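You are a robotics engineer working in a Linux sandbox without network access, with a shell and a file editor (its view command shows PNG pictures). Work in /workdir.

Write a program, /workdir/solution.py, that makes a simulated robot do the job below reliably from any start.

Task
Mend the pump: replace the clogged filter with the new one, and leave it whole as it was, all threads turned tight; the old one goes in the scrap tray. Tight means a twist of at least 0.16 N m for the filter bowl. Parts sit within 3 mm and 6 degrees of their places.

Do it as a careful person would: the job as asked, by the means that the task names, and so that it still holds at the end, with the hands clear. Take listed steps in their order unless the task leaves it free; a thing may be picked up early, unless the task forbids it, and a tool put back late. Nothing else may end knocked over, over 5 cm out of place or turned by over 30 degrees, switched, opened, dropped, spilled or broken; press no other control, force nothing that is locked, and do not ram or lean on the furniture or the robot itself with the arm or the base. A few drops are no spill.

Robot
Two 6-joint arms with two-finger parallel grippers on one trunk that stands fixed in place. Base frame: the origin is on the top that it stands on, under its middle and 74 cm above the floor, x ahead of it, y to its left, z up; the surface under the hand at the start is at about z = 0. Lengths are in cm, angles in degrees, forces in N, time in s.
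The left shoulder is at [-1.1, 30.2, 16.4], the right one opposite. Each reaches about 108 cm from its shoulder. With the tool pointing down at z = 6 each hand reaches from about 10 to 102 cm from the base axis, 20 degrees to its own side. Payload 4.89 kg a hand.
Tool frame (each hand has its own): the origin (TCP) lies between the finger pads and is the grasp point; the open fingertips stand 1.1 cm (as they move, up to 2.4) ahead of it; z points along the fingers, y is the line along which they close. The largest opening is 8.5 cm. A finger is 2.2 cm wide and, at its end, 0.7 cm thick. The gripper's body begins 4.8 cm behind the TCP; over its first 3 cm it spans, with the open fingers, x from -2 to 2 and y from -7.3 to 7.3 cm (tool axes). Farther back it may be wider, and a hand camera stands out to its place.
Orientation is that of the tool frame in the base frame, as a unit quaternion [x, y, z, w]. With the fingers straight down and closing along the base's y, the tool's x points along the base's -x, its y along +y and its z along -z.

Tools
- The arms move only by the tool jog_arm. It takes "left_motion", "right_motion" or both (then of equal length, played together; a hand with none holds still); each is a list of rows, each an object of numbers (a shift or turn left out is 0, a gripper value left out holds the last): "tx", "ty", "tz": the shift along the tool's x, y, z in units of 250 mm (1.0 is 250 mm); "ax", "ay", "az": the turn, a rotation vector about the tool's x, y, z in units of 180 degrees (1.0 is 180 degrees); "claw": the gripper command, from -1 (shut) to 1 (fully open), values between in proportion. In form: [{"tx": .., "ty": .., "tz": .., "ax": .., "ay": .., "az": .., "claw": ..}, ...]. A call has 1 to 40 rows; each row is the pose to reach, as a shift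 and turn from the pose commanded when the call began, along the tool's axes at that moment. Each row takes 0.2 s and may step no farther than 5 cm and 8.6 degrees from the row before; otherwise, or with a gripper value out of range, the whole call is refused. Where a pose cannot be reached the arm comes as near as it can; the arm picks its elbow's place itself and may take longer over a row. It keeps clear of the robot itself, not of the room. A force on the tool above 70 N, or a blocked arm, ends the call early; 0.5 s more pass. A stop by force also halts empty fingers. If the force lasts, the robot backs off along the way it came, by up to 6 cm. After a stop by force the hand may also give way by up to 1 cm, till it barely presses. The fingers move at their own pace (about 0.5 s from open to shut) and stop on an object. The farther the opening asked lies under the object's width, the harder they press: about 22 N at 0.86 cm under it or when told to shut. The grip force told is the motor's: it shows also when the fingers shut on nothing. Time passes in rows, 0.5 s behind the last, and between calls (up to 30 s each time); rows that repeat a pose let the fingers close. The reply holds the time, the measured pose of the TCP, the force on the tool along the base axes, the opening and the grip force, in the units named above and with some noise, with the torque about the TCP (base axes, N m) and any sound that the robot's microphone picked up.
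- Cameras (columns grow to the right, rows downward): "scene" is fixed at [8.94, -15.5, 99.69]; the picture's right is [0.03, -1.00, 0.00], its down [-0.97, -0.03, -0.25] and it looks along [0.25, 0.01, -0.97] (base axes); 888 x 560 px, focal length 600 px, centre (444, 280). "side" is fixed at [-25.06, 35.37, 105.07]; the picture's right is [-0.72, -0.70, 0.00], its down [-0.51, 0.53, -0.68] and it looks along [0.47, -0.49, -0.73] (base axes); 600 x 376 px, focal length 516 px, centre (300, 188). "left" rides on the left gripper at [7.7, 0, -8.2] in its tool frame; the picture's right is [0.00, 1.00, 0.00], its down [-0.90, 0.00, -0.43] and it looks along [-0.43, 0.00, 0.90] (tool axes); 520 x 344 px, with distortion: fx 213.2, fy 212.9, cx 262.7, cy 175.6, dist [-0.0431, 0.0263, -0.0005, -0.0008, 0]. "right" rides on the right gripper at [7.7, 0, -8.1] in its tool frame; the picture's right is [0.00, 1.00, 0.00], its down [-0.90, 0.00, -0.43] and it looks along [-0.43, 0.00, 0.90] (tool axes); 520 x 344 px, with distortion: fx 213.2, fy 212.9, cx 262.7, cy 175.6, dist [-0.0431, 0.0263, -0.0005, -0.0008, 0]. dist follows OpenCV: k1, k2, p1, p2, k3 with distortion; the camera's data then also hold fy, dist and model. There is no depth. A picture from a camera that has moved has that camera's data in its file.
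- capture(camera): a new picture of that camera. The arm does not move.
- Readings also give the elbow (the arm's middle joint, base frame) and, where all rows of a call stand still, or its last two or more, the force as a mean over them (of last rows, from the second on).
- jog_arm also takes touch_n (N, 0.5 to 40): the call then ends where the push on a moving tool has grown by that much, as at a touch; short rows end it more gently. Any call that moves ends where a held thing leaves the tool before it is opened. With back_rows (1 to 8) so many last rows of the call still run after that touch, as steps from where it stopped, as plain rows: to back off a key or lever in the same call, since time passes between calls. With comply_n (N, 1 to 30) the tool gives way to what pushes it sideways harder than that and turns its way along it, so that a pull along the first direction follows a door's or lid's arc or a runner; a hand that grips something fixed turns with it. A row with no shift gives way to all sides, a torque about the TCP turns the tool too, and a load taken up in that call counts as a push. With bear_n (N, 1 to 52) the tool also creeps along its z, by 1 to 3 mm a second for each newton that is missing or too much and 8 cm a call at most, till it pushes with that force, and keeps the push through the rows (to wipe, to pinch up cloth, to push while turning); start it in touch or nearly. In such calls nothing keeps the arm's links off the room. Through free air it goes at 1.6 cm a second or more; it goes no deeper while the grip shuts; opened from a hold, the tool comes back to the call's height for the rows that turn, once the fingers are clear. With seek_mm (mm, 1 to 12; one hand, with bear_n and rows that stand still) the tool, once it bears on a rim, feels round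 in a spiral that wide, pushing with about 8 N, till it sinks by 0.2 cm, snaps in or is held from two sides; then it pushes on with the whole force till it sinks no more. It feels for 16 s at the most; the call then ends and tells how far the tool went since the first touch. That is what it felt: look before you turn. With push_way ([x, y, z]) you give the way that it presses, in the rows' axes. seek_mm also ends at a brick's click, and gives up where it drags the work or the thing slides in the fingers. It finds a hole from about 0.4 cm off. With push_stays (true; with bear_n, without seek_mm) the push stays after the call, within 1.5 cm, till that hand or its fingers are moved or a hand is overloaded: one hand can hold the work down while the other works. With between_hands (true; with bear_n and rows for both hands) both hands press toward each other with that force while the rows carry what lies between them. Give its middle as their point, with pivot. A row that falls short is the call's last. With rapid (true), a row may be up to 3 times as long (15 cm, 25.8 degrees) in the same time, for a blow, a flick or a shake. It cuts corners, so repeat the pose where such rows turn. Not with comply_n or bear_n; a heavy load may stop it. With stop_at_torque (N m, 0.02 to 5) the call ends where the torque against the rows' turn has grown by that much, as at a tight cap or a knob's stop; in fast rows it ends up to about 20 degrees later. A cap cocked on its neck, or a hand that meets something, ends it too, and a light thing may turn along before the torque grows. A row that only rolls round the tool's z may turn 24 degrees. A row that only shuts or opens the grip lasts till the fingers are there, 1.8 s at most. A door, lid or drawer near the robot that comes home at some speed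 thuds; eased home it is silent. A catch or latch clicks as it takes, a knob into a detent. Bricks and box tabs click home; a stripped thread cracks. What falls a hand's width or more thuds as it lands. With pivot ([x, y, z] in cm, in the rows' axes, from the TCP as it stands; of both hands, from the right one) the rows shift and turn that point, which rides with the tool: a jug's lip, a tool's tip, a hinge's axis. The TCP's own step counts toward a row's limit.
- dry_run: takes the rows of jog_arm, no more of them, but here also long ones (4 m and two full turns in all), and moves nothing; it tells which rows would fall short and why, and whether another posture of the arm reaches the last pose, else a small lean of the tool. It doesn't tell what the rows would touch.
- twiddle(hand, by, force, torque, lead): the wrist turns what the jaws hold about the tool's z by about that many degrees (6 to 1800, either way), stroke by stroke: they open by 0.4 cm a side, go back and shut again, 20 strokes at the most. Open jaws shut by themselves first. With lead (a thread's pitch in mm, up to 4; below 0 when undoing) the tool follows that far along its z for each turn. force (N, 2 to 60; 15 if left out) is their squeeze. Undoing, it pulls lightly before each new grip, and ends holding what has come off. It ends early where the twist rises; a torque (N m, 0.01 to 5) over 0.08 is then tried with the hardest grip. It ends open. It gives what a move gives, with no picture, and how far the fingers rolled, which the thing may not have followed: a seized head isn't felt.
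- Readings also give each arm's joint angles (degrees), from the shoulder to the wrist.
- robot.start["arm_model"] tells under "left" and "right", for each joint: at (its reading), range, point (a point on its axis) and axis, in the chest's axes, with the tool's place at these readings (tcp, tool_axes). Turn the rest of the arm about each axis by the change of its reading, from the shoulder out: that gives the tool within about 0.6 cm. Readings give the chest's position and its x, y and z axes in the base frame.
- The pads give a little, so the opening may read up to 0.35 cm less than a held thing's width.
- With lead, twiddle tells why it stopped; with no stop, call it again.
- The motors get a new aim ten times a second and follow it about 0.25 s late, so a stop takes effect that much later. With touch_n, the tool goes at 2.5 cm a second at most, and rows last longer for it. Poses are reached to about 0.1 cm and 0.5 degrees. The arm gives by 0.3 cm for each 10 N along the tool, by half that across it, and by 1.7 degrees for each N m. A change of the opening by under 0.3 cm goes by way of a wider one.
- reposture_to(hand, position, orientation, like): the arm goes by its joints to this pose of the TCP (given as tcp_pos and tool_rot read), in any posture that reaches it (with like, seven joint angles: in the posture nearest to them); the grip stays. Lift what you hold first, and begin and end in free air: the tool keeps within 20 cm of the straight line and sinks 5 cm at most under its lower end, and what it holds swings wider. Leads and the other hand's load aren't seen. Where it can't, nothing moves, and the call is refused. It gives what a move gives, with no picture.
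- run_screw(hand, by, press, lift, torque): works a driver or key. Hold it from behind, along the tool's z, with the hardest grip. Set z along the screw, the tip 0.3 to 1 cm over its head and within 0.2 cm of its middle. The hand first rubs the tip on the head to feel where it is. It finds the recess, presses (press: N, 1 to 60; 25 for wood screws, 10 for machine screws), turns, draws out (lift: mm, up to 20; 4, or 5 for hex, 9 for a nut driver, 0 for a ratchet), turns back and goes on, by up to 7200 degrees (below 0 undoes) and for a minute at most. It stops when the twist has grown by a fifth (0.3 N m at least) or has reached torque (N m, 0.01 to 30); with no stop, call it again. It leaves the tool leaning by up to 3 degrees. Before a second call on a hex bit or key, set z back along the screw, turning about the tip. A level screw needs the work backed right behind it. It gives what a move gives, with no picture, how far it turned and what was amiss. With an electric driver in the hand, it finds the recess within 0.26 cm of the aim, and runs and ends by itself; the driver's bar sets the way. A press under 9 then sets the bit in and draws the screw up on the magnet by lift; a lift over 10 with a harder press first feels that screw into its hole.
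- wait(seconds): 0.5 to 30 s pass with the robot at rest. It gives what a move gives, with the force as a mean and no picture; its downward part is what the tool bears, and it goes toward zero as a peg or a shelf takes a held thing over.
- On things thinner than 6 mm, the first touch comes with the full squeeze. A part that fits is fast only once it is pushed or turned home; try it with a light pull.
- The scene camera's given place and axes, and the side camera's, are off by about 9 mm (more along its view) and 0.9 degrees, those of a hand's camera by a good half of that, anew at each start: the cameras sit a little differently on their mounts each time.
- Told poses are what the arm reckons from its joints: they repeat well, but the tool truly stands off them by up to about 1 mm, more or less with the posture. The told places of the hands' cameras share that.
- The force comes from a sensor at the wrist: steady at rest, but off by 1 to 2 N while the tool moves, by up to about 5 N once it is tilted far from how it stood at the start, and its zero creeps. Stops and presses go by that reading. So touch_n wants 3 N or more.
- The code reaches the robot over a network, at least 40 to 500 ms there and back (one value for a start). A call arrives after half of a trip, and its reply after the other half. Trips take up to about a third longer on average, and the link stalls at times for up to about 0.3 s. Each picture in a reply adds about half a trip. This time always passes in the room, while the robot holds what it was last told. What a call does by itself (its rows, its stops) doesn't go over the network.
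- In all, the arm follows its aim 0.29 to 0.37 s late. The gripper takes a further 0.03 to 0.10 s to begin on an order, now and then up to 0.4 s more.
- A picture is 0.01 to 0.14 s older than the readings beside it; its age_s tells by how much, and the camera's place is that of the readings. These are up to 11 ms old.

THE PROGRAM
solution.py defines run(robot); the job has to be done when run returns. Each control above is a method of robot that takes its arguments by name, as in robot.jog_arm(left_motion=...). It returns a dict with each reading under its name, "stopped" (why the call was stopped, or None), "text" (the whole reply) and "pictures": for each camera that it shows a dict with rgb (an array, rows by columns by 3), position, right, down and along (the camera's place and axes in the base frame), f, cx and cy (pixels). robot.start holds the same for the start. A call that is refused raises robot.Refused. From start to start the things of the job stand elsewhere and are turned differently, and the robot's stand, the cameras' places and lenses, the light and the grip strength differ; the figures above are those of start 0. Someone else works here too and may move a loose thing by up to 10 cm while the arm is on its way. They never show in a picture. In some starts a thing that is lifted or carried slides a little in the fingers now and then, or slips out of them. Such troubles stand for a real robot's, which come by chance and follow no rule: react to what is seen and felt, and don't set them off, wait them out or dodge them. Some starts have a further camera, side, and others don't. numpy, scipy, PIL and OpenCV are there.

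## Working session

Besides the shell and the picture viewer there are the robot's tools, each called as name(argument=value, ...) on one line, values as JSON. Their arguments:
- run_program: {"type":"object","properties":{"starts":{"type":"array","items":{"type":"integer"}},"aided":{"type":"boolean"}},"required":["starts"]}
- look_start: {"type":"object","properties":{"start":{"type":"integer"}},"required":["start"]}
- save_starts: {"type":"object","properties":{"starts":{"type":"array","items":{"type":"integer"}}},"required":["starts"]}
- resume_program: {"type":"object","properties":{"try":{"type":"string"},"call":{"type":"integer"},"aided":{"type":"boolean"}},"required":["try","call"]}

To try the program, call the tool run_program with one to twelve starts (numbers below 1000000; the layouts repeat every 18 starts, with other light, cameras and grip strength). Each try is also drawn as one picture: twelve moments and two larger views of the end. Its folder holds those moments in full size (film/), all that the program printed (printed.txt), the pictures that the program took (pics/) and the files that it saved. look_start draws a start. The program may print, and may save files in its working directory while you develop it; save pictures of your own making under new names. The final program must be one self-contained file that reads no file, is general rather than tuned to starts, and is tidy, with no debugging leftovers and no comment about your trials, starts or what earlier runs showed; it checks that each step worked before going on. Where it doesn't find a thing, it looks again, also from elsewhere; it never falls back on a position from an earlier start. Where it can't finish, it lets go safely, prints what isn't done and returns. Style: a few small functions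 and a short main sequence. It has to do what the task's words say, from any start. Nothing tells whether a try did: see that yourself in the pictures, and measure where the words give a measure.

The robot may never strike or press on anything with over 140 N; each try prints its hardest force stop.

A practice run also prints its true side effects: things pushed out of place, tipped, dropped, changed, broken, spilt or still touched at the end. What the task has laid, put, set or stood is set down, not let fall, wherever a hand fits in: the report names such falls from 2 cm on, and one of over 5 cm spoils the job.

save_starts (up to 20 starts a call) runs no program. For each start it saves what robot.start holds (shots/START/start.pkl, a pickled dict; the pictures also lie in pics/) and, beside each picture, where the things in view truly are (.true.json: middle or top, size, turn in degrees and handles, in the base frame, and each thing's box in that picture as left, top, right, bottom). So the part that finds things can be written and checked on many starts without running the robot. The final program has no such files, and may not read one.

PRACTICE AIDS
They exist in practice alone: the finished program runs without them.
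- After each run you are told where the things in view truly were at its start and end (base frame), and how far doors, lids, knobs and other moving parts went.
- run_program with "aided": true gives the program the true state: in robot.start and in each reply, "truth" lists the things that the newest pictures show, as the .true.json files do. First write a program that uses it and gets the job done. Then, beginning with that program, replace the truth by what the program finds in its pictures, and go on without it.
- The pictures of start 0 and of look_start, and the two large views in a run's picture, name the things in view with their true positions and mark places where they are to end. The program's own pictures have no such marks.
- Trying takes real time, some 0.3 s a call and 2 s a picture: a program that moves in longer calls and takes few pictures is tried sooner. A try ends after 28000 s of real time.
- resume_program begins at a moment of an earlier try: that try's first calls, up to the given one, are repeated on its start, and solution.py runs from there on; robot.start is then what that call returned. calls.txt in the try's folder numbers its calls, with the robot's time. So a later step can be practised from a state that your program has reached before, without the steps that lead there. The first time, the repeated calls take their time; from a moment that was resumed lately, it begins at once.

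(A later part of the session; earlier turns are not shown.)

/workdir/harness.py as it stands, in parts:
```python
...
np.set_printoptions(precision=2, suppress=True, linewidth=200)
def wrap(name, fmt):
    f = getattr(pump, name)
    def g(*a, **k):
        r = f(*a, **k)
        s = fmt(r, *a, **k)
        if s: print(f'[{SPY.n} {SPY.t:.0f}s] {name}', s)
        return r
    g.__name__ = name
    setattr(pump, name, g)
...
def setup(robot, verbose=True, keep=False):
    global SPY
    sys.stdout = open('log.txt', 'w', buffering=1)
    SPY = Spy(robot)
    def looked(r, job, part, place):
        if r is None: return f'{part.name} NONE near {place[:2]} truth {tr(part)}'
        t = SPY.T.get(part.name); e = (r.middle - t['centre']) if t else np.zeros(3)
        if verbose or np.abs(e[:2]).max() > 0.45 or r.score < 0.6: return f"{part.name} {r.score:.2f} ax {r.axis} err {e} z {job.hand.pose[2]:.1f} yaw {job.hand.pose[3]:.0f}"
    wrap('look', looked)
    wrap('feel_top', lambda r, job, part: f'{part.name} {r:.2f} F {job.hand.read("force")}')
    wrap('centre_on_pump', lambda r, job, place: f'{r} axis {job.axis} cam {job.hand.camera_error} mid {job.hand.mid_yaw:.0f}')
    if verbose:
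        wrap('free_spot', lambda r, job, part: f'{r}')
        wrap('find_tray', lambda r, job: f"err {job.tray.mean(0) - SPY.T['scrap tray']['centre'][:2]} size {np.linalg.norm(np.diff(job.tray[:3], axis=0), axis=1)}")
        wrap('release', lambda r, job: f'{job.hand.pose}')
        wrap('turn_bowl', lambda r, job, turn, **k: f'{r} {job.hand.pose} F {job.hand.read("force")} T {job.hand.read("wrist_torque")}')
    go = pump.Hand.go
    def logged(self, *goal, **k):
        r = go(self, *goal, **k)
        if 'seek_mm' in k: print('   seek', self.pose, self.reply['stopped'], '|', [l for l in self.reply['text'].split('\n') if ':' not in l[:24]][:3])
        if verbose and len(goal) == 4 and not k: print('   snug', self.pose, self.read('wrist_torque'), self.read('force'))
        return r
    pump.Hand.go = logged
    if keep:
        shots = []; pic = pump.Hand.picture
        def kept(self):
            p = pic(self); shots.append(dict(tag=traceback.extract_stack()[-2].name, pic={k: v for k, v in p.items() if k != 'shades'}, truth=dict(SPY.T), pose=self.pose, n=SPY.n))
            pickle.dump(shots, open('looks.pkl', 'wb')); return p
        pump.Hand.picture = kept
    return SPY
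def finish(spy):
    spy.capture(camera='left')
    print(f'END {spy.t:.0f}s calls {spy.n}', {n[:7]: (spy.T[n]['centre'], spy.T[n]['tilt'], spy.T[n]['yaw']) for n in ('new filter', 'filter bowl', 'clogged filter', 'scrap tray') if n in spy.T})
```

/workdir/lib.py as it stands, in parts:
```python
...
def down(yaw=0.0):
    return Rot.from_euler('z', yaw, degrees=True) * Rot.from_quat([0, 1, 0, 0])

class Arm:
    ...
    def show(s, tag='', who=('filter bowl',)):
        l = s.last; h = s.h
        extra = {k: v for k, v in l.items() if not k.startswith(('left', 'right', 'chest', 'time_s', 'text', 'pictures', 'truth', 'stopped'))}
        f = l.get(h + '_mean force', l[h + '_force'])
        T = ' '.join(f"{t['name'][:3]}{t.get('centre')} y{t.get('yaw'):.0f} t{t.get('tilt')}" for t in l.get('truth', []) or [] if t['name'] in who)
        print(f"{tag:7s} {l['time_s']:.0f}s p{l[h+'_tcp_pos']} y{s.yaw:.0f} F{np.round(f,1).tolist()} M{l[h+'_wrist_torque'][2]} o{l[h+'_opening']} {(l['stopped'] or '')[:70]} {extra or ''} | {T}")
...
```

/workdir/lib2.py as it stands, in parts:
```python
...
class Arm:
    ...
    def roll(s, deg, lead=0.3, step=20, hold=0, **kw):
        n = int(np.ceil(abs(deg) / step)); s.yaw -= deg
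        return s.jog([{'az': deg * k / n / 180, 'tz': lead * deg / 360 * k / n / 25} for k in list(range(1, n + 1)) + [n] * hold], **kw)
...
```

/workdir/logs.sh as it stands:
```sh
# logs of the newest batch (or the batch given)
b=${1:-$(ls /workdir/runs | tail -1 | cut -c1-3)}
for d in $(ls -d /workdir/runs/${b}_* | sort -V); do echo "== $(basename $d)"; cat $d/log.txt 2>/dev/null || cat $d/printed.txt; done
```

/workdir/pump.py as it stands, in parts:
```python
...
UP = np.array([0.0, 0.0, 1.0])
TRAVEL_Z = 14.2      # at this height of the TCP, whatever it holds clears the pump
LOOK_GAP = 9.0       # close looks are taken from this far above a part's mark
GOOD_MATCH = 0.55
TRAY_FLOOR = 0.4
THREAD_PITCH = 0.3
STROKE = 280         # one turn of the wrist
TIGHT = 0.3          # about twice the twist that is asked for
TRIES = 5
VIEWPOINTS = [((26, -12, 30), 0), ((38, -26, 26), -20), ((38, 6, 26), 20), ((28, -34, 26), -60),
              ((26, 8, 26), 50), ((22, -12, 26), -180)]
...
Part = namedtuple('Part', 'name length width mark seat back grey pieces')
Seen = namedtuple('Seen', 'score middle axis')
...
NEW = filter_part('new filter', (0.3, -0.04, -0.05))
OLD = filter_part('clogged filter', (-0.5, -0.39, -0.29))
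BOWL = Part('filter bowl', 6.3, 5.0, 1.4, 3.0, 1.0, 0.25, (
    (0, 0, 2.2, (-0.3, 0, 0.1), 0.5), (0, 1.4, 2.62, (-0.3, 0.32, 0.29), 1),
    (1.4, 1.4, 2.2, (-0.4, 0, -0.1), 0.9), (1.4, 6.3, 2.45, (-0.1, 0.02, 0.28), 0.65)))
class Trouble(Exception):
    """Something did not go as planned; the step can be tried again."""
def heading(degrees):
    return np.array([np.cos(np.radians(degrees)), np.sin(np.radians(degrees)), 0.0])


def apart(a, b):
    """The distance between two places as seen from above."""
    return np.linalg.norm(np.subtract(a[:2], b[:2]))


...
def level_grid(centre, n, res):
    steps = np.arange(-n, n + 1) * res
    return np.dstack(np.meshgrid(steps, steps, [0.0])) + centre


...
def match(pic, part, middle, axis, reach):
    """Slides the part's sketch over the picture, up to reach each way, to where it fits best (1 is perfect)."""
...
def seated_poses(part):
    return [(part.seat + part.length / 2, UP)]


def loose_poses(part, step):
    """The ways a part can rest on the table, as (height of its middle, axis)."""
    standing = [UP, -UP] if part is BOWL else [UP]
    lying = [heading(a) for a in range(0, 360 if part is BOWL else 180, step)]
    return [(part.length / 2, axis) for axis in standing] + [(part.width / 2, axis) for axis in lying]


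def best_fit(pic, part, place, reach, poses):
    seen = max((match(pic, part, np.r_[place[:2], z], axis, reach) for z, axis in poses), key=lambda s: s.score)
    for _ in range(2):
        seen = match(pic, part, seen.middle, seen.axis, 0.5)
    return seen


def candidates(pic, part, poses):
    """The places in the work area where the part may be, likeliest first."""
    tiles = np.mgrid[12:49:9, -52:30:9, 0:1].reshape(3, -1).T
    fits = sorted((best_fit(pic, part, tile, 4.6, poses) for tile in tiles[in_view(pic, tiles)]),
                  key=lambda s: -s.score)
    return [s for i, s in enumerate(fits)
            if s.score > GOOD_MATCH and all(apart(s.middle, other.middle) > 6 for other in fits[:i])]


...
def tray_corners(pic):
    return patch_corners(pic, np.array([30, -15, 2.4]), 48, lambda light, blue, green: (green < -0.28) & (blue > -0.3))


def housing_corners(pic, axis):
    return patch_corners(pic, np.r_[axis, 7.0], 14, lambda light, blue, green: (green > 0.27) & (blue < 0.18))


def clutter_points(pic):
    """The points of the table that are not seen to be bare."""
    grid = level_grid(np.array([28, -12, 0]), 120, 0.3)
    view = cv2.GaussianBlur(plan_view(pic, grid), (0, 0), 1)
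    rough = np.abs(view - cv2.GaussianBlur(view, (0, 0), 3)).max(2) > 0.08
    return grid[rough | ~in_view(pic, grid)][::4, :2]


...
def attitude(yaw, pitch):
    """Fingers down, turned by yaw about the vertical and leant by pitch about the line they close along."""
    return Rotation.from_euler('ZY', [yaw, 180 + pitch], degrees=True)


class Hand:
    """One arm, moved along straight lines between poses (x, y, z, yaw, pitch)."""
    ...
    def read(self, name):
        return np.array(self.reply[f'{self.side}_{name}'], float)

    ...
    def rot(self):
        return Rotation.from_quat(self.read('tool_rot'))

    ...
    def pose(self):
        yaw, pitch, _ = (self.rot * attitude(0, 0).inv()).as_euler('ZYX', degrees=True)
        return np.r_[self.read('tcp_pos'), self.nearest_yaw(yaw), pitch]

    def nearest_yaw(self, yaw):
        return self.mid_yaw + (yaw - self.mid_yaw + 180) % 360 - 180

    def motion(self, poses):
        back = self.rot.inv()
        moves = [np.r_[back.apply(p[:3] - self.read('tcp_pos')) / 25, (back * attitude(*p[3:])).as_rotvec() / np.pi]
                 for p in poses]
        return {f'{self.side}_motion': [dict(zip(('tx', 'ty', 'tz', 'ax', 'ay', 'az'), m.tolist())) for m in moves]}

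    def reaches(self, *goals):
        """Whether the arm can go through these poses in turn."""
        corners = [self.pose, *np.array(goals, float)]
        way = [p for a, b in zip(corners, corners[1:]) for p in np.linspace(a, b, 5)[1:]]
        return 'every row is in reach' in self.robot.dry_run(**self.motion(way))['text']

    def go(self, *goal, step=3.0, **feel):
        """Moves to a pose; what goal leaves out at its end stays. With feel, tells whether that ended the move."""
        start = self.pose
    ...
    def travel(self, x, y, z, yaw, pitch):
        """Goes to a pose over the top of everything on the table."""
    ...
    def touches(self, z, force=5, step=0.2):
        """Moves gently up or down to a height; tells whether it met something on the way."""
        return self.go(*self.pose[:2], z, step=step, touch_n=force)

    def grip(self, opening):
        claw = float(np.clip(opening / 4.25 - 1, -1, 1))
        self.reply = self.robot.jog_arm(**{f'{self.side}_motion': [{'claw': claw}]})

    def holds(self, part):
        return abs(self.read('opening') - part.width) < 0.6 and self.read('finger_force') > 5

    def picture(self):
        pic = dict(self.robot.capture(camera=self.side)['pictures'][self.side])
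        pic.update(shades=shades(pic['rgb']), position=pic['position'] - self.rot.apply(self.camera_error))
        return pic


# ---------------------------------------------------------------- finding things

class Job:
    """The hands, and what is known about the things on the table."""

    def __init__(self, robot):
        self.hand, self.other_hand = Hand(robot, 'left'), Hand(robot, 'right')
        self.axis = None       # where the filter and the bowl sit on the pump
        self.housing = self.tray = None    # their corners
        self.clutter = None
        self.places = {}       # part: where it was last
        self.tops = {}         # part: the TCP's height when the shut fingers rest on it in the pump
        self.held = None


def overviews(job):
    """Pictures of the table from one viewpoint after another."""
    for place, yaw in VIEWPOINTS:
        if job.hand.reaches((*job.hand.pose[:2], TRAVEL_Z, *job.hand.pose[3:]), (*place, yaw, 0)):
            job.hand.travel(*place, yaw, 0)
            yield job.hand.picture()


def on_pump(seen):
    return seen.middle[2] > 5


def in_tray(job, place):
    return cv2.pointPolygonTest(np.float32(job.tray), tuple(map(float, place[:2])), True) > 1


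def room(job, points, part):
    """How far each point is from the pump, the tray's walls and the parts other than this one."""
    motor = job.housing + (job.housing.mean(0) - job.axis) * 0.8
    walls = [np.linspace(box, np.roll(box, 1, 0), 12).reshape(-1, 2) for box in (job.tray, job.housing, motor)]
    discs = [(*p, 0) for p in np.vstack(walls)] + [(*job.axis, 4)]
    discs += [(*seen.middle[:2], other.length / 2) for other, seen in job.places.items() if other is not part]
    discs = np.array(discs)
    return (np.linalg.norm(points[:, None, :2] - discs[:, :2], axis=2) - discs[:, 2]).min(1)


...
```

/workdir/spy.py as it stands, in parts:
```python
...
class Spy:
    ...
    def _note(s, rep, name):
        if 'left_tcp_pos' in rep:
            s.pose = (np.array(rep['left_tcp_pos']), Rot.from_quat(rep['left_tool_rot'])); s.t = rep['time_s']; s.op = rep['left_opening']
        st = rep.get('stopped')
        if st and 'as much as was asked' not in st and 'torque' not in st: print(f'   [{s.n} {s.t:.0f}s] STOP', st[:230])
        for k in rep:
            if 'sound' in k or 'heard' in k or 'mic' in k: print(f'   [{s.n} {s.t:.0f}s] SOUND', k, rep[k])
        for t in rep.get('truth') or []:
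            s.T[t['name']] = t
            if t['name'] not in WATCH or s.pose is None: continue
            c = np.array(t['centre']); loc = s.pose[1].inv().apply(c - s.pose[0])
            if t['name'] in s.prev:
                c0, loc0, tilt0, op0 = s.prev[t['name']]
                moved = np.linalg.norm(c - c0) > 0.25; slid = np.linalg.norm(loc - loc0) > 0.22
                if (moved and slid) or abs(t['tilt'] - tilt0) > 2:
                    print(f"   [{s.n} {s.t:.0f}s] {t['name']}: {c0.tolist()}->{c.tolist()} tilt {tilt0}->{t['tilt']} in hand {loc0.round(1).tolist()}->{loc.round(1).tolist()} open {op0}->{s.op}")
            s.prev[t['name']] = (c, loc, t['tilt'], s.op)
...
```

View /workdir/runs/014_start0/film.png

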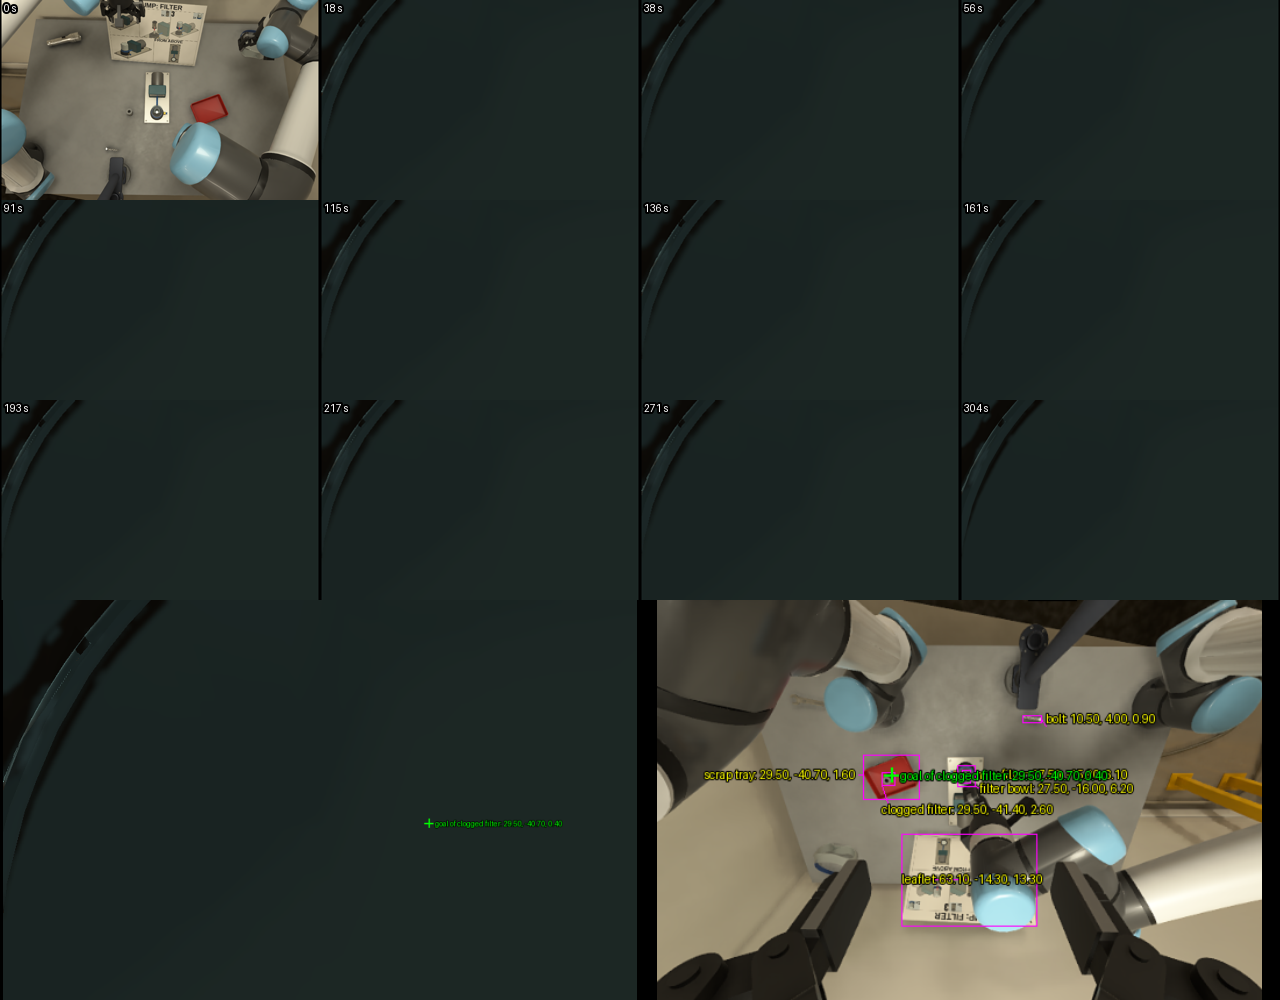

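```bash
cd /workdir && cat > solution.py <<'E'
import sys
sys.path.insert(0, '/workdir')
import numpy as np, pump
def run(robot):
    sys.stdout = open('log.txt', 'w', buffering=1)
    job = pump.Job(robot); left, right = job.hand, job.other_hand
    left.go(left.pose[0] - 3, left.pose[1], 34); left.go(30, 8, 30)
    for place in [(*right.pose[:2], 52), (34, -30, 52), (20, -19, 52), (4, -17, 52), (-12, -25, 52)]:
        try: right.go(*place)
        except pump.Trouble as t: print(t)
        print(right.pose.round(1), right.read('joint angles'), right.read('elbow'))
    left.go(26, -12, 30); robot.capture(camera='scene'); robot.capture(camera='right')
    left.go(27, -16, 14.2, -57); left.mid_yaw = -57
    for y in (-46, -38, -32, -26, -18, -8, 4):
        print(y, [''.join('#' if left.reaches((x, y, 14.2, yaw, 0), (x, y, 3.5, yaw, 0)) else '.' for yaw in (-190, -135, -90, -45, 0, 45, 80)) for x in (8, 12, 16, 20, 26)])
    left.go(26, -12, 30)
E
```

```text
(no output)
```

run_program(starts=[2,3], aided=true)

```text
start 2: the program ran to its end; ended at 97 s after 257 calls; force stops 0; side effects: none; picture: runs/015_start2/film.png
truly, at the start (base frame, cm): new filter middle [24.7, 5.3, 2.2], turned 20.0 degrees; filter bowl middle [27.5, -16.0, 6.2], turned -90.0 degrees; clogged filter middle [27.5, -16.0, 6.1], turned -90.0 degrees; pump scrap top [15.7, -25.7, 0.4], turned -90.0 degrees; leaflet middle [62.5, -23.5, 13.3], turned -91.0 degrees; safety goggles middle [64.5, -66.0, 3.7], turned -100.0 degrees
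truly, at the end (base frame, cm): new filter middle [24.7, 5.3, 2.2], turned 20.0 degrees; filter bowl middle [27.5, -16.0, 6.2], turned -90.0 degrees; clogged filter middle [27.5, -16.0, 6.1], turned -90.0 degrees; pump scrap top [15.7, -25.7, 0.4], turned -90.0 degrees; scrap tray middle [15.7, -25.7, 1.6], turned -90.0 degrees; bolt middle [10.5, 4.0, 0.9], turned -98.0 degrees; leaflet middle [62.5, -23.5, 13.3], turned -91.0 degrees

start 3: the program ran to its end; ended at 71 s after 257 calls; force stops 0; side effects: none; picture: runs/015_start3/film.png
truly, at the start (base frame, cm): new filter middle [19.2, -23.0, 2.2], turned -71.0 degrees; filter bowl middle [27.5, -16.0, 6.2], turned -90.0 degrees; clogged filter middle [27.5, -16.0, 6.1], turned -90.0 degrees; pump scrap top [29.2, -36.0, 0.4], turned -77.0 degrees; leaflet middle [64.9, -8.7, 13.3], turned -93.0 degrees; spanner middle [6.5, -60.0, 0.4], turned -99.0 degrees; safety goggles middle [64.5, -66.0, 3.7], turned -100.0 degrees; scrap tray middle [29.2, -36.0, 1.6], turned -77.0 degrees
truly, at the end (base frame, cm): new filter middle [19.2, -23.0, 2.2], turned -71.0 degrees; filter bowl middle [27.5, -16.0, 6.2], turned -90.0 degrees; clogged filter middle [27.5, -16.0, 6.1], turned -90.0 degrees; pump scrap top [29.2, -36.0, 0.4], turned -77.0 degrees; bolt middle [10.5, 4.0, 0.9], turned -98.0 degrees; scrap tray middle [29.2, -36.0, 1.6], turned -77.0 degrees; leaflet middle [64.9, -8.7, 13.3], turned -93.0 degrees
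```

```bash
cd /workdir && sh logs.sh
```

```text
== 015_start2
[ 65.3 -28.2  51.9   0.   -0.1] [ 0.4 21.9  0.  37.  58.9 90.   0.4] [ 21.79 -41.19  55.8 ]
[ 34.1 -30.   52.1   0.   -0.1] [ -2.8 -22.2   0.   80.6  58.6  90.   -2.9] [ -9.99 -40.51  55.8 ]
[ 20.  -19.   52.    0.   -0.1] [ 28.9 -26.8   0.   82.9  56.1  90.1  28.9] [-11.1  -50.68  54.31]
[  4.  -17.   52.    0.   -0.1] [ 62.3 -29.2   0.   83.8  54.6  90.1  62.3] [ -4.29 -60.09  53.49]
[-12.  -25.   52.    0.   -0.1] [104.1 -29.6   0.   83.9  54.3  90.1 104. ] [ 10.41 -62.5   53.39]
-46 ['.......', '.......', '.......', '#......', '.......']
-38 ['.......', '.......', '.......', '##.....', '#######']
-32 ['.......', '.......', '.#..#..', '#####.#', '#######']
-26 ['.##..#.', '.###...', '#######', '#######', '#######']
-18 ['#######', '#######', '#######', '#######', '#######']
-8 ['#######', '#######', '#######', '#######', '#######']
4 ['##..##.', '#######', '#######', '#######', '#######']
== 015_start3
[ 30.1 -77.4  52.   -0.1  -0.1] [-74.1  -6.    0.   69.5  63.6  90.  -74. ] [  5.5  -37.51  58.7 ]
[ 34.  -30.   52.3  -0.1  -0.2] [ -3.1 -22.3   0.   80.4  58.4  89.7  -3. ] [-10.11 -40.4   55.7 ]
[ 20.  -19.1  52.1  -0.1  -0.1] [ 28.8 -26.9   0.   82.9  56.   90.1  28.9] [-11.2  -50.61  54.31]
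[  4.  -17.   52.   -0.1  -0.1] [ 62.3 -29.2   0.   83.8  54.6  90.1  62.4] [ -4.29 -59.99  53.5 ]
[-12.  -25.   52.   -0.1   0. ] [103.9 -29.7   0.   84.   54.3  90.  104. ] [ 10.4  -62.6   53.29]
-46 ['.......', '.......', '.......', '#......', '.......']
-38 ['.......', '.......', '.......', '##.....', '#######']
-32 ['.......', '.......', '.#..#..', '#####.#', '#######']
-26 ['.##..#.', '.###...', '#######', '#######', '#######']
-18 ['#######', '#######', '#######', '#######', '#######']
-8 ['#######', '#######', '#######', '#######', '#######']
4 ['##..##.', '#######', '#######', '#######', '#######']
```

View /workdir/runs/015_start2/film.png

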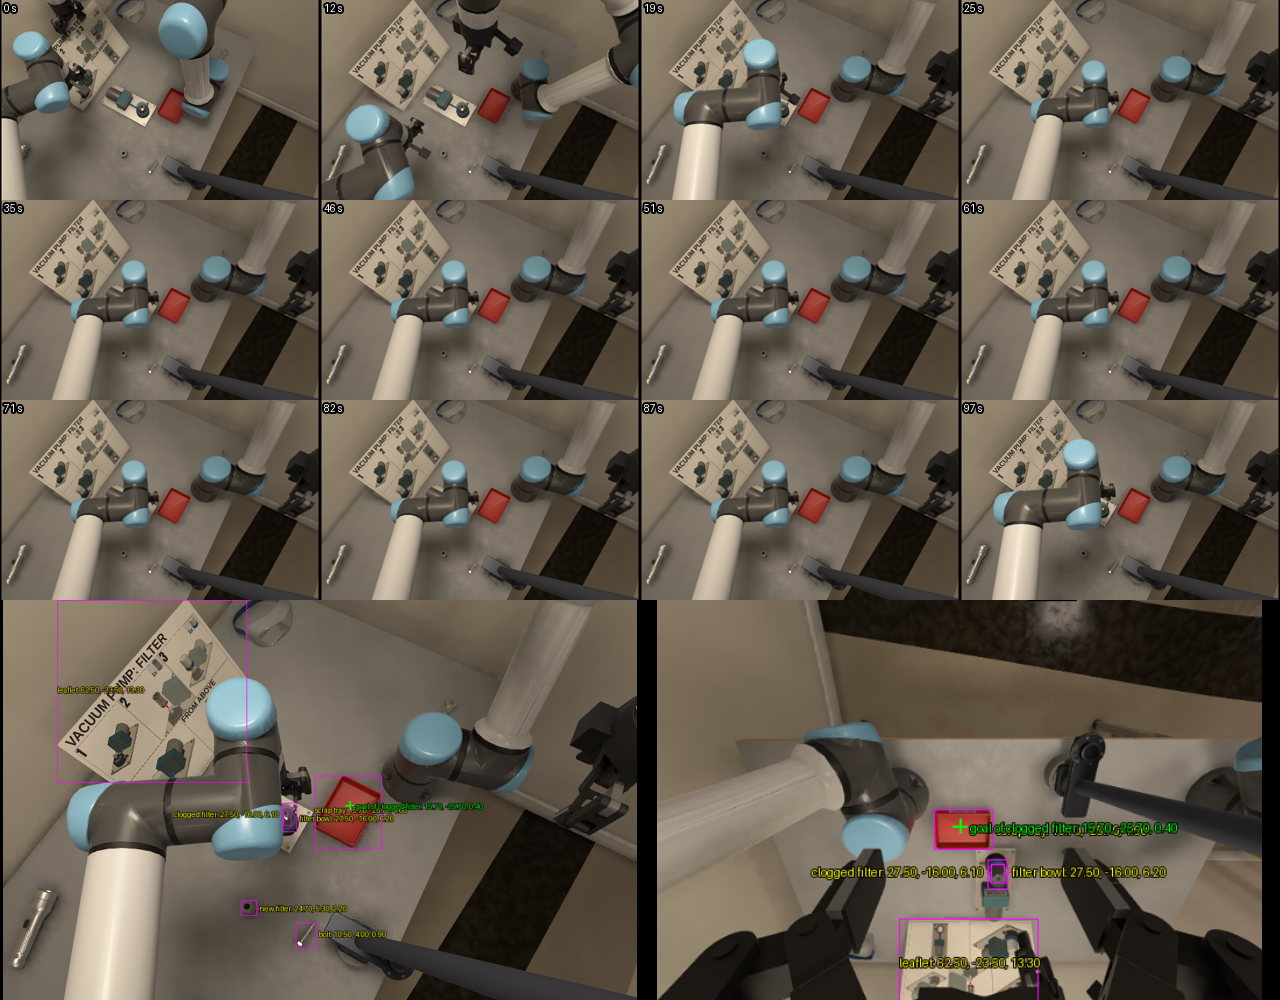

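```bash
cd /workdir && python - <<'E'
s=open('pump.py').read()
head=s[:s.index("# ---------------------------------------------------------------- finding things")]
head=head.replace("BOWL = Part('filter bowl', 6.3, 5.0, 1.4, 3.0,","BOWL = Part('filter bowl', 6.3, 5.0, 1.4, 3.05,")
head=head.replace("TRAY_FLOOR = 0.4\n","FAR_EDGE = 52        # the work area ends at this x\nTRAY_FLOOR = 0.4\n")
head=head.replace("np.mgrid[12:49:9, -52:30:9, 0:1]","np.mgrid[11:FAR_EDGE:9, -52:30:9, 0:1]")
tail='''# ---------------------------------------------------------------- finding things

class Job:
    """The hands, and what is known about the things on the table."""

    def __init__(self, robot):
        self.hand, self.other_hand = Hand(robot, 'left'), Hand(robot, 'right')
        self.axis = None                   # where the filter and the bowl sit on the pump
        self.housing = self.tray = None    # their corners
        self.clutter = None
        self.gauge = None                  # what feel_top told of the bowl before it was undone
        self.places = {}                   # where each part was last
        self.held = None


def seated(job, part):
    return Seen(1, np.r_[job.axis, part.seat + part.length / 2], UP)


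def on_pump(seen):
    return seen.middle[2] > 5


def room(job, points, part):
    """How far each point is from the pump, the tray's walls, the other parts and the far edge."""
    motor = job.housing + (job.housing.mean(0) - job.axis) * 0.8
    walls = [np.linspace(box, np.roll(box, 1, 0), 12).reshape(-1, 2) for box in (job.tray, job.housing, motor)]
    others = [(*seen.middle[:2], other.length / 2) for other, seen in job.places.items() if other is not part]
    discs = np.array([(*point, 0) for point in np.vstack(walls)] + others + [(*job.axis, 4)])
    gaps = np.linalg.norm(points[:, None, :2] - discs[:, :2], axis=2) - discs[:, 2]
    return np.minimum(gaps.min(1), FAR_EDGE - points[:, 0])


def stance(job, part, place, axis=UP):
    """The yaw and pitch at which the arm reaches a part at this place with most room for the fingers."""
    hand = job.hand
    yaw_now = hand.pose[3]
    yaws = yaw_now + np.arange(0, 360, 15) if axis[2] else np.degrees(np.arctan2(axis[1], axis[0])) + np.r_[0, 180]

    def cost(yaw):
        fingers = place + np.outer([-5, -3, 3, 5], heading(yaw + 90))
        return abs(yaw - yaw_now) / 200 - min(room(job, fingers, part).min(), 3)

    yaws = sorted((yaw for yaw in hand.nearest_yaw(yaws) if abs(yaw - hand.mid_yaw) < STROKE / 2), key=cost)
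    for pitch in (0, -12, -24):
        for yaw in yaws:
            if hand.reaches((*place[:2], TRAVEL_Z, yaw, pitch), (*place, yaw, pitch)):
                return yaw, pitch
    raise Trouble(f'the place {place.round(1)} is out of reach')


def free_spot(job, part):
    """A bare place on the table, by choice beside the pump on the left arm's side."""
    wish = np.r_[job.axis + (3, 12), 0]
    spots = level_grid(wish, 16, 2).reshape(-1, 3)
    bare = np.array([np.linalg.norm(job.clutter - spot[:2], axis=1).min() for spot in spots])
    merit = np.minimum(bare, 8) + np.minimum(room(job, spots, part), 14) - np.linalg.norm(spots - wish, axis=1) / 4
    return spots[np.argmax(np.where(bare > 5, merit, merit - 100))]


def overviews(job):
    """Pictures of the table from one viewpoint after another."""
    for place, yaw in VIEWPOINTS:
        if job.hand.reaches((*place, yaw, 0)):
            job.hand.travel(*place, yaw, 0)
            yield job.hand.picture()


def look(job, part, place):
    """One picture from where the hand is: the part near this place, on the pump or off it, or None."""
    pic = job.hand.picture()
    if apart(place, job.axis) < 4 and best_fit(pic, part, job.axis, 0.7, seated_poses(part)).score > GOOD_MATCH - 0.1:
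        return seated(job, part)
    seen = best_fit(pic, part, place, 6, loose_poses(part, 15))
    rival = match(pic, OLD if part is NEW else NEW, seen.middle, seen.axis, 0.5)
    if seen.score > max(GOOD_MATCH, rival.score):
        return seen


def close_look(job, part, seen):
    """Centres the hand over the part, going after it if it has moved; None if it is not there."""
    for _ in range(6):
        mark = seen.middle + seen.axis * (part.mark - part.length / 2)
        job.hand.travel(*seen.middle[:2], mark[2] + LOOK_GAP, *stance(job, part, seen.middle, seen.axis))
        before, seen = seen, look(job, part, seen.middle)
        if seen is None or (np.linalg.norm(seen.middle - before.middle) < 0.35 and abs(seen.axis @ before.axis) > 0.9):
            return seen


def guesses(job, part):
    """Where to look for a part: where it was last, then wherever something looks like it from afar."""
    if part in job.places:
        yield job.places[part]
    for pic in overviews(job):
        found = candidates(pic, part, loose_poses(part, 30)) + [best_fit(pic, part, job.axis, 1, seated_poses(part))]
        yield from [seen for seen in sorted(found, key=lambda s: -s.score)[:2] if seen.score > GOOD_MATCH]


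def find(job, part):
    """Ends with the open hand over the part."""
    job.hand.grip(8.5)
    for guess in guesses(job, part):
        try:
            seen = close_look(job, part, guess)
        except Trouble:
            continue
        if seen:
            job.places[part] = seen
            return seen
    raise Trouble(f'the {part.name} was not found')


def find_tray(job):
    """Looks for the tray from here, and from the viewpoints if it does not show."""
    corners = tray_corners(job.hand.picture())
    if corners is None:
        corners = next((c for c in map(tray_corners, overviews(job)) if c is not None), None)
    if corners is None:
        raise Trouble('the scrap tray was not found')
    job.tray = corners


def in_tray(job, place, margin):
    return cv2.pointPolygonTest(np.float32(job.tray), tuple(map(float, place[:2])), True) > margin


# ---------------------------------------------------------------- handling things

def hold_height(part, seen):
    """How far above the lowest point of a part that rests like this the TCP holds it."""
    return (part.length if seen.axis[2] else part.width) / 2 + part.back


def reach_for(job, part, seen):
    """Lowers the open fingers round the part, with a last look on the way."""
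    hand = job.hand
    hand.grip(part.width + 2.4)
    z = seen.middle[2] + part.back
    hand.go(*seen.middle[:2], z + 4.5)
    again = look(job, part, seen.middle)
    if again is None or apart(again.middle, seen.middle) > 0.6:
        raise Trouble(f'the {part.name} has moved')
    if hand.touches(z, step=0.5) and hand.pose[2] > z + 0.8:
        raise Trouble(f'the fingers met something beside the {part.name}')


def take_hold(job, part):
    job.hand.grip(0)
    if not job.hand.holds(part):
        raise Trouble(f'the fingers missed the {part.name}')


def pick_up(job, part, seen):
    reach_for(job, part, seen)
    take_hold(job, part)
    if job.hand.touches(job.hand.pose[2] + 2, force=10, step=0.5):
        raise Trouble(f'the {part.name} did not come up')
    job.held = part


def check_hold(job):
    if not job.hand.holds(job.held):
        raise Trouble(f'the {job.held.name} slipped out')


def release(job):
    """Opens the fingers and notes where the part that they held should now be."""
    part, job.held = job.held, None
    job.places[part] = Seen(0, np.r_[job.hand.pose[:2], part.length / 2], UP)
    job.hand.grip(part.width + 2)


def set_down(job, place, z, yaw, pitch):
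    """Lowers the held part until it rests, which should be with the TCP at about z, and lets go."""
    job.hand.travel(*place[:2], z + 3, yaw, pitch)
    if not job.hand.touches(z - 2, force=4):
        raise Trouble(f'the {job.held.name} found no rest at {place.round(1)}')
    check_hold(job)
    release(job)


def park(job):
    """Sets the held part down on a bare place of the table."""
    part = job.held
    spot, z = free_spot(job, part), hold_height(part, job.places[part])
    set_down(job, spot, z, stance(job, part, spot + UP * z)[0], job.hand.pose[4])


def yaw_for_leaning(job, part, spot):
    """The yaw at which the hand has room to lean both ways at this spot."""
    yaws = sorted(job.hand.mid_yaw + np.arange(-135, 136, 15),
                  key=lambda yaw: -room(job, spot + np.outer([-13, -8, 8, 14, 20], heading(yaw)), part).min())
    for yaw in yaws:
        if job.hand.reaches((*spot[:2], TRAVEL_Z, yaw, 0), *[(*spot[:2], 3, yaw, pitch) for pitch in LEANS]):
            return yaw
    raise Trouble(f'there is no room to right the {part.name}')


def stand_up(job, part, seen):
    """Rights a fallen part at a bare place, with one quarter turn, or two if it is upside down."""
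    hand = job.hand
    first, last = LEANS[::-1] if part is BOWL and seen.axis @ heading(hand.pose[3]) > 0.5 else LEANS
    pick_up(job, part, seen)
    spot = free_spot(job, part)
    yaw = yaw_for_leaning(job, part, spot)
    set_down(job, spot, hold_height(part, seen), yaw, 0)
    for height in [part.width, part.length] if seen.axis[2] else [part.length]:
        middle = hand.pose[:3] + hand.rot.apply(UP) * part.back
        hand.go(*middle - attitude(yaw, first).apply(UP) * part.back, yaw, first)
        take_hold(job, part)
        job.held = part
        z = height / 2 + part.back * np.cos(np.radians(last))
        hand.go(*spot[:2], z + 3)
        hand.go(*spot[:2], z + 3, yaw, last)
        set_down(job, spot, z, yaw, last)


def turn_bowl(job, turn, **feel):
    """One stroke of the wrist on the bowl, following the thread; a positive turn tightens."""
    hand = job.hand
    hand.grip(BOWL.width + 1.8)
    hand.go(*job.axis, hand.pose[2], hand.mid_yaw + turn / 2, 0)
    take_hold(job, BOWL)
    return hand.go(*job.axis, hand.pose[2] - THREAD_PITCH * turn / 360, hand.mid_yaw - turn / 2, 0, **feel)


def unscrew(job, seen):
    """Turns the bowl until it follows a light pull."""
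    hand = job.hand
    reach_for(job, BOWL, seen)
    for _ in range(6):
        turn_bowl(job, -STROKE)
        z = hand.pose[2]
        if not hand.touches(z + 1.5, step=0.1):
            job.held = BOWL
            return
        hand.go(*job.axis, z)
    raise Trouble('the filter bowl does not come off')


def screw_tight(job):
    """Turns the bowl down until it stops, then on in small steps until the wrist feels enough twist."""
    hand = job.hand
    hand.go(*job.axis, BOWL.seat + BOWL.length / 2 + BOWL.back + 2 * THREAD_PITCH)
    slack = hand.read('wrist_torque')[2]
    if not any(turn_bowl(job, STROKE, bear_n=4, stop_at_torque=0.12) for _ in range(5)):
        raise Trouble('the filter bowl does not tighten')
    for _ in range(10):
        hand.go(*hand.pose[:3], hand.pose[3] - 3)
        twist = hand.read('wrist_torque')[2] - slack
        if twist > 2 * TIGHT:
            break
    hand.grip(BOWL.width + 2.4)
    if twist < 1.3 * TIGHT:
        raise Trouble('the filter bowl does not take the twist')


def fetch(job, part):
    """Ends with the part upright in the hand, wherever and however it was."""
    for _ in range(3):
        seen = find(job, part)
        if part is BOWL and on_pump(seen):
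            return unscrew(job, seen)
        if seen.axis[2] > 0:
            return pick_up(job, part, seen)
        stand_up(job, part, seen)
    raise Trouble(f'the {part.name} does not stay upright')


def put_on_pump(job, play):
    """Lowers the held part to within play of its seat, feeling for the way in, and lets go."""
    hand, part = job.hand, job.held
    z = part.seat + part.length / 2 + part.back
    hand.travel(*job.axis, z + 4, hand.mid_yaw, hand.pose[4])
    hand.touches(z - 0.5)
    check_hold(job)
    if hand.pose[2] > z + play:
        hand.go(bear_n=10, seek_mm=6)
    if hand.pose[2] > z + play + 0.8:
        raise Trouble(f'the {part.name} did not go onto the pump')
    release(job)
    job.places[part] = seated(job, part)


def feel_top(job, part):
    """Presses lightly on the part in the pump with the shut fingers; tells the TCP's height over its due top."""
    hand = job.hand
    top = part.seat + part.length
    hand.travel(*job.axis, top + 5, hand.pose[3], 0)
    hand.grip(0)
    if not hand.touches(top + 1.5, force=6):
        raise Trouble(f'the {part.name} is not on the pump')
    height = hand.pose[2] - top
    hand.go(*job.axis, top + 5)
    return height


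def check_home(job, part):
    if abs(feel_top(job, part) - job.gauge) > 0.2:
        raise Trouble(f'the {part.name} does not sit as it should')


def let_go(job):
    """Leaves the hand empty and above the work, with what it held set down safely."""
    hand = job.hand
    if job.held and hand.holds(job.held):
        park(job)
    elif job.held:
        release(job)
    elif hand.read('finger_force') > 5:
        hand.grip(hand.read('opening') + 2)
    hand.go(*hand.pose[:2], max(hand.pose[2], TRAVEL_Z))


# ---------------------------------------------------------------- the steps

def make_room(job):
    """Swings the right arm round behind its base, so that the left hand reaches the whole work area."""
    left, right = job.hand, job.other_hand
    left.go(left.pose[0] - 3, left.pose[1], 34)
    left.go(30, 8, 30)
    for place in [right.pose[:2], (34, -30), (20, -19), (4, -17), (-12, -25)]:
        right.go(*place, 52)


def centre_on_pump(job, place):
    """Looks at the bowl from two opposite sides: the mean is the pump's axis, the rest the camera's error."""
    hand = job.hand
    z = BOWL.seat + BOWL.mark + LOOK_GAP
    hand.travel(*place[:2], z, 0, 0)
    hand.mid_yaw = hand.pose[3] - hand.read('joint angles')[-1]
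    hand.camera_error = np.zeros(3)
    views = []
    for turn in (90, -90):
        hand.go(*place[:2], z, hand.mid_yaw + turn, 0)
        views.append(best_fit(hand.picture(), BOWL, place, 2.5, seated_poses(BOWL)))
    if min(view.score for view in views) < GOOD_MATCH - 0.1 or apart(views[0].middle, views[1].middle) > 3:
        return False
    job.axis = (views[0].middle + views[1].middle)[:2] / 2
    hand.camera_error = hand.rot.inv().apply(views[1].middle - views[0].middle) / 2
    return True


def survey(job):
    """Finds the pump, the tray, the new filter and the bare places of the table."""
    for pic in overviews(job):
        bowls = candidates(pic, BOWL, seated_poses(BOWL))
        job.housing = housing_corners(pic, bowls[0].middle[:2]) if bowls else None
        if job.housing is None:
            continue
        job.clutter = clutter_points(pic)
        find_tray(job)
        if centre_on_pump(job, bowls[0].middle):
            job.places = {part: seated(job, part) for part in (BOWL, OLD)}
            job.places.update((NEW, seen) for seen in candidates(pic, NEW, [(NEW.length / 2, UP)])[:1])
            job.gauge = feel_top(job, BOWL)
            return
    raise Trouble('the pump was not found')


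def remove_bowl(job):
    fetch(job, BOWL)
    park(job)


def scrap_old_filter(job):
    seen = find(job, OLD)
    if not in_tray(job, seen.middle, 1):
        pick_up(job, OLD, seen)
        z = TRAY_FLOOR + hold_height(OLD, seen)
        for _ in range(3):
            middle = np.r_[job.tray.mean(0), z]
            job.hand.travel(*middle[:2], z + 6, *stance(job, OLD, middle))
            find_tray(job)
            if in_tray(job, middle, 3.5):
                break
        set_down(job, middle, z, *stance(job, OLD, middle))
        seen = find(job, OLD)
    find_tray(job)
    if not in_tray(job, seen.middle, 1):
        raise Trouble('the clogged filter is not in the tray')


def fit_new_filter(job):
    fetch(job, NEW)
    put_on_pump(job, play=0.25)
    check_home(job, NEW)


def fit_bowl(job):
    fetch(job, BOWL)
    put_on_pump(job, play=0.25 + 2 * THREAD_PITCH)
    screw_tight(job)
    check_home(job, BOWL)


def stand_back(job):
    job.hand.travel(*VIEWPOINTS[0][0], job.hand.mid_yaw, 0)


def works(job, step):
    try:
        step(job)
        return True
    except (Trouble, job.hand.robot.Refused) as trouble:
        print(f'{step.__name__}: {trouble}')
        return False


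def get_done(job, step):
    """Tries a step until it has worked. Between tries, and before giving up, the hand lets go safely."""
    for _ in range(TRIES):
        if works(job, step):
            return True
        if not any(works(job, let_go) for _ in range(3)):
            break
    return False


def run(robot):
    job = Job(robot)
    steps = [make_room, survey, remove_bowl, scrap_old_filter, fit_new_filter, fit_bowl, stand_back]
    while steps and get_done(job, steps[0]):
        steps.pop(0)
    print('Not done: ' + ', '.join(step.__name__ for step in steps) if steps else 'The pump is mended.')
'''
head=head.replace("TIGHT = 0.3          # about twice the twist that is asked for\n","LEANS = (-30, 60)    # a quarter turn of the hand that keeps it off the table\nTIGHT = 0.16         # the least twist of a tight bowl\n")
old=head[head.index("    def reaches"):head.index("    def go(")]
head=head.replace(old,'''    def reaches(self, *goals):
        """Whether the arm can rise to travel height and go through these poses in turn."""
        here = self.pose
        corners = np.array([here, (*here[:2], max(here[2], TRAVEL_Z), *here[3:]), *goals])
        way = [pose for a, b in zip(corners, corners[1:]) for pose in np.linspace(a, b, 5)[1:]]
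        return 'every row is in reach' in self.robot.dry_run(**self.motion(way))['text']

''')
open('pump.py','w').write(head+tail)
E
cat > solution.py <<'E'
import sys
sys.path.insert(0, '/workdir')
import pump, harness
def run(robot):
    spy = harness.setup(robot, verbose=False, keep=True)
    pump.run(spy)
    harness.finish(spy)
E
python - <<'E'
s=open('/workdir/harness.py').read()
s=s.replace("print('   seek', self.pose, self.reply['stopped'], '|', [l for l in self.reply['text'].split('\\n') if ':' not in l[:24]][:3])","print('   seek', self.pose, (self.reply['stopped'] or '')[20:110], [l[-22:] for l in self.reply['text'].split('\\n') if 'since the first' in l])")
s=s.replace("    go = pump.Hand.go\n","    wrap('screw_tight', lambda r, job: f'{SNUG}')\n    go = pump.Hand.go\n")
s=s.replace("        if verbose and len(goal) == 4 and not k: print('   snug', self.pose, self.read('wrist_torque'), self.read('force'))\n","        if 'stop_at_torque' in k: SNUG.append(('Y' if r else 'N') + f'{self.pose[3]:.0f}/{self.pose[2]:.2f}')\n        if len(goal) == 4 and not k and SNUG: SNUG.append(float(self.read('wrist_torque')[2]))\n")
s=s.replace("def wrap(","SNUG = []\ndef wrap(",1)
open('/workdir/harness.py','w').write(s)
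s=open('/workdir/spy.py').read()
s=s.replace("'torque' not in st:","'torque' not in st and 'it sank' not in st:")
open('/workdir/spy.py','w').write(s)
E
python -c "import pump"; awk 'length>120' pump.py
```

```text
(no output)
```

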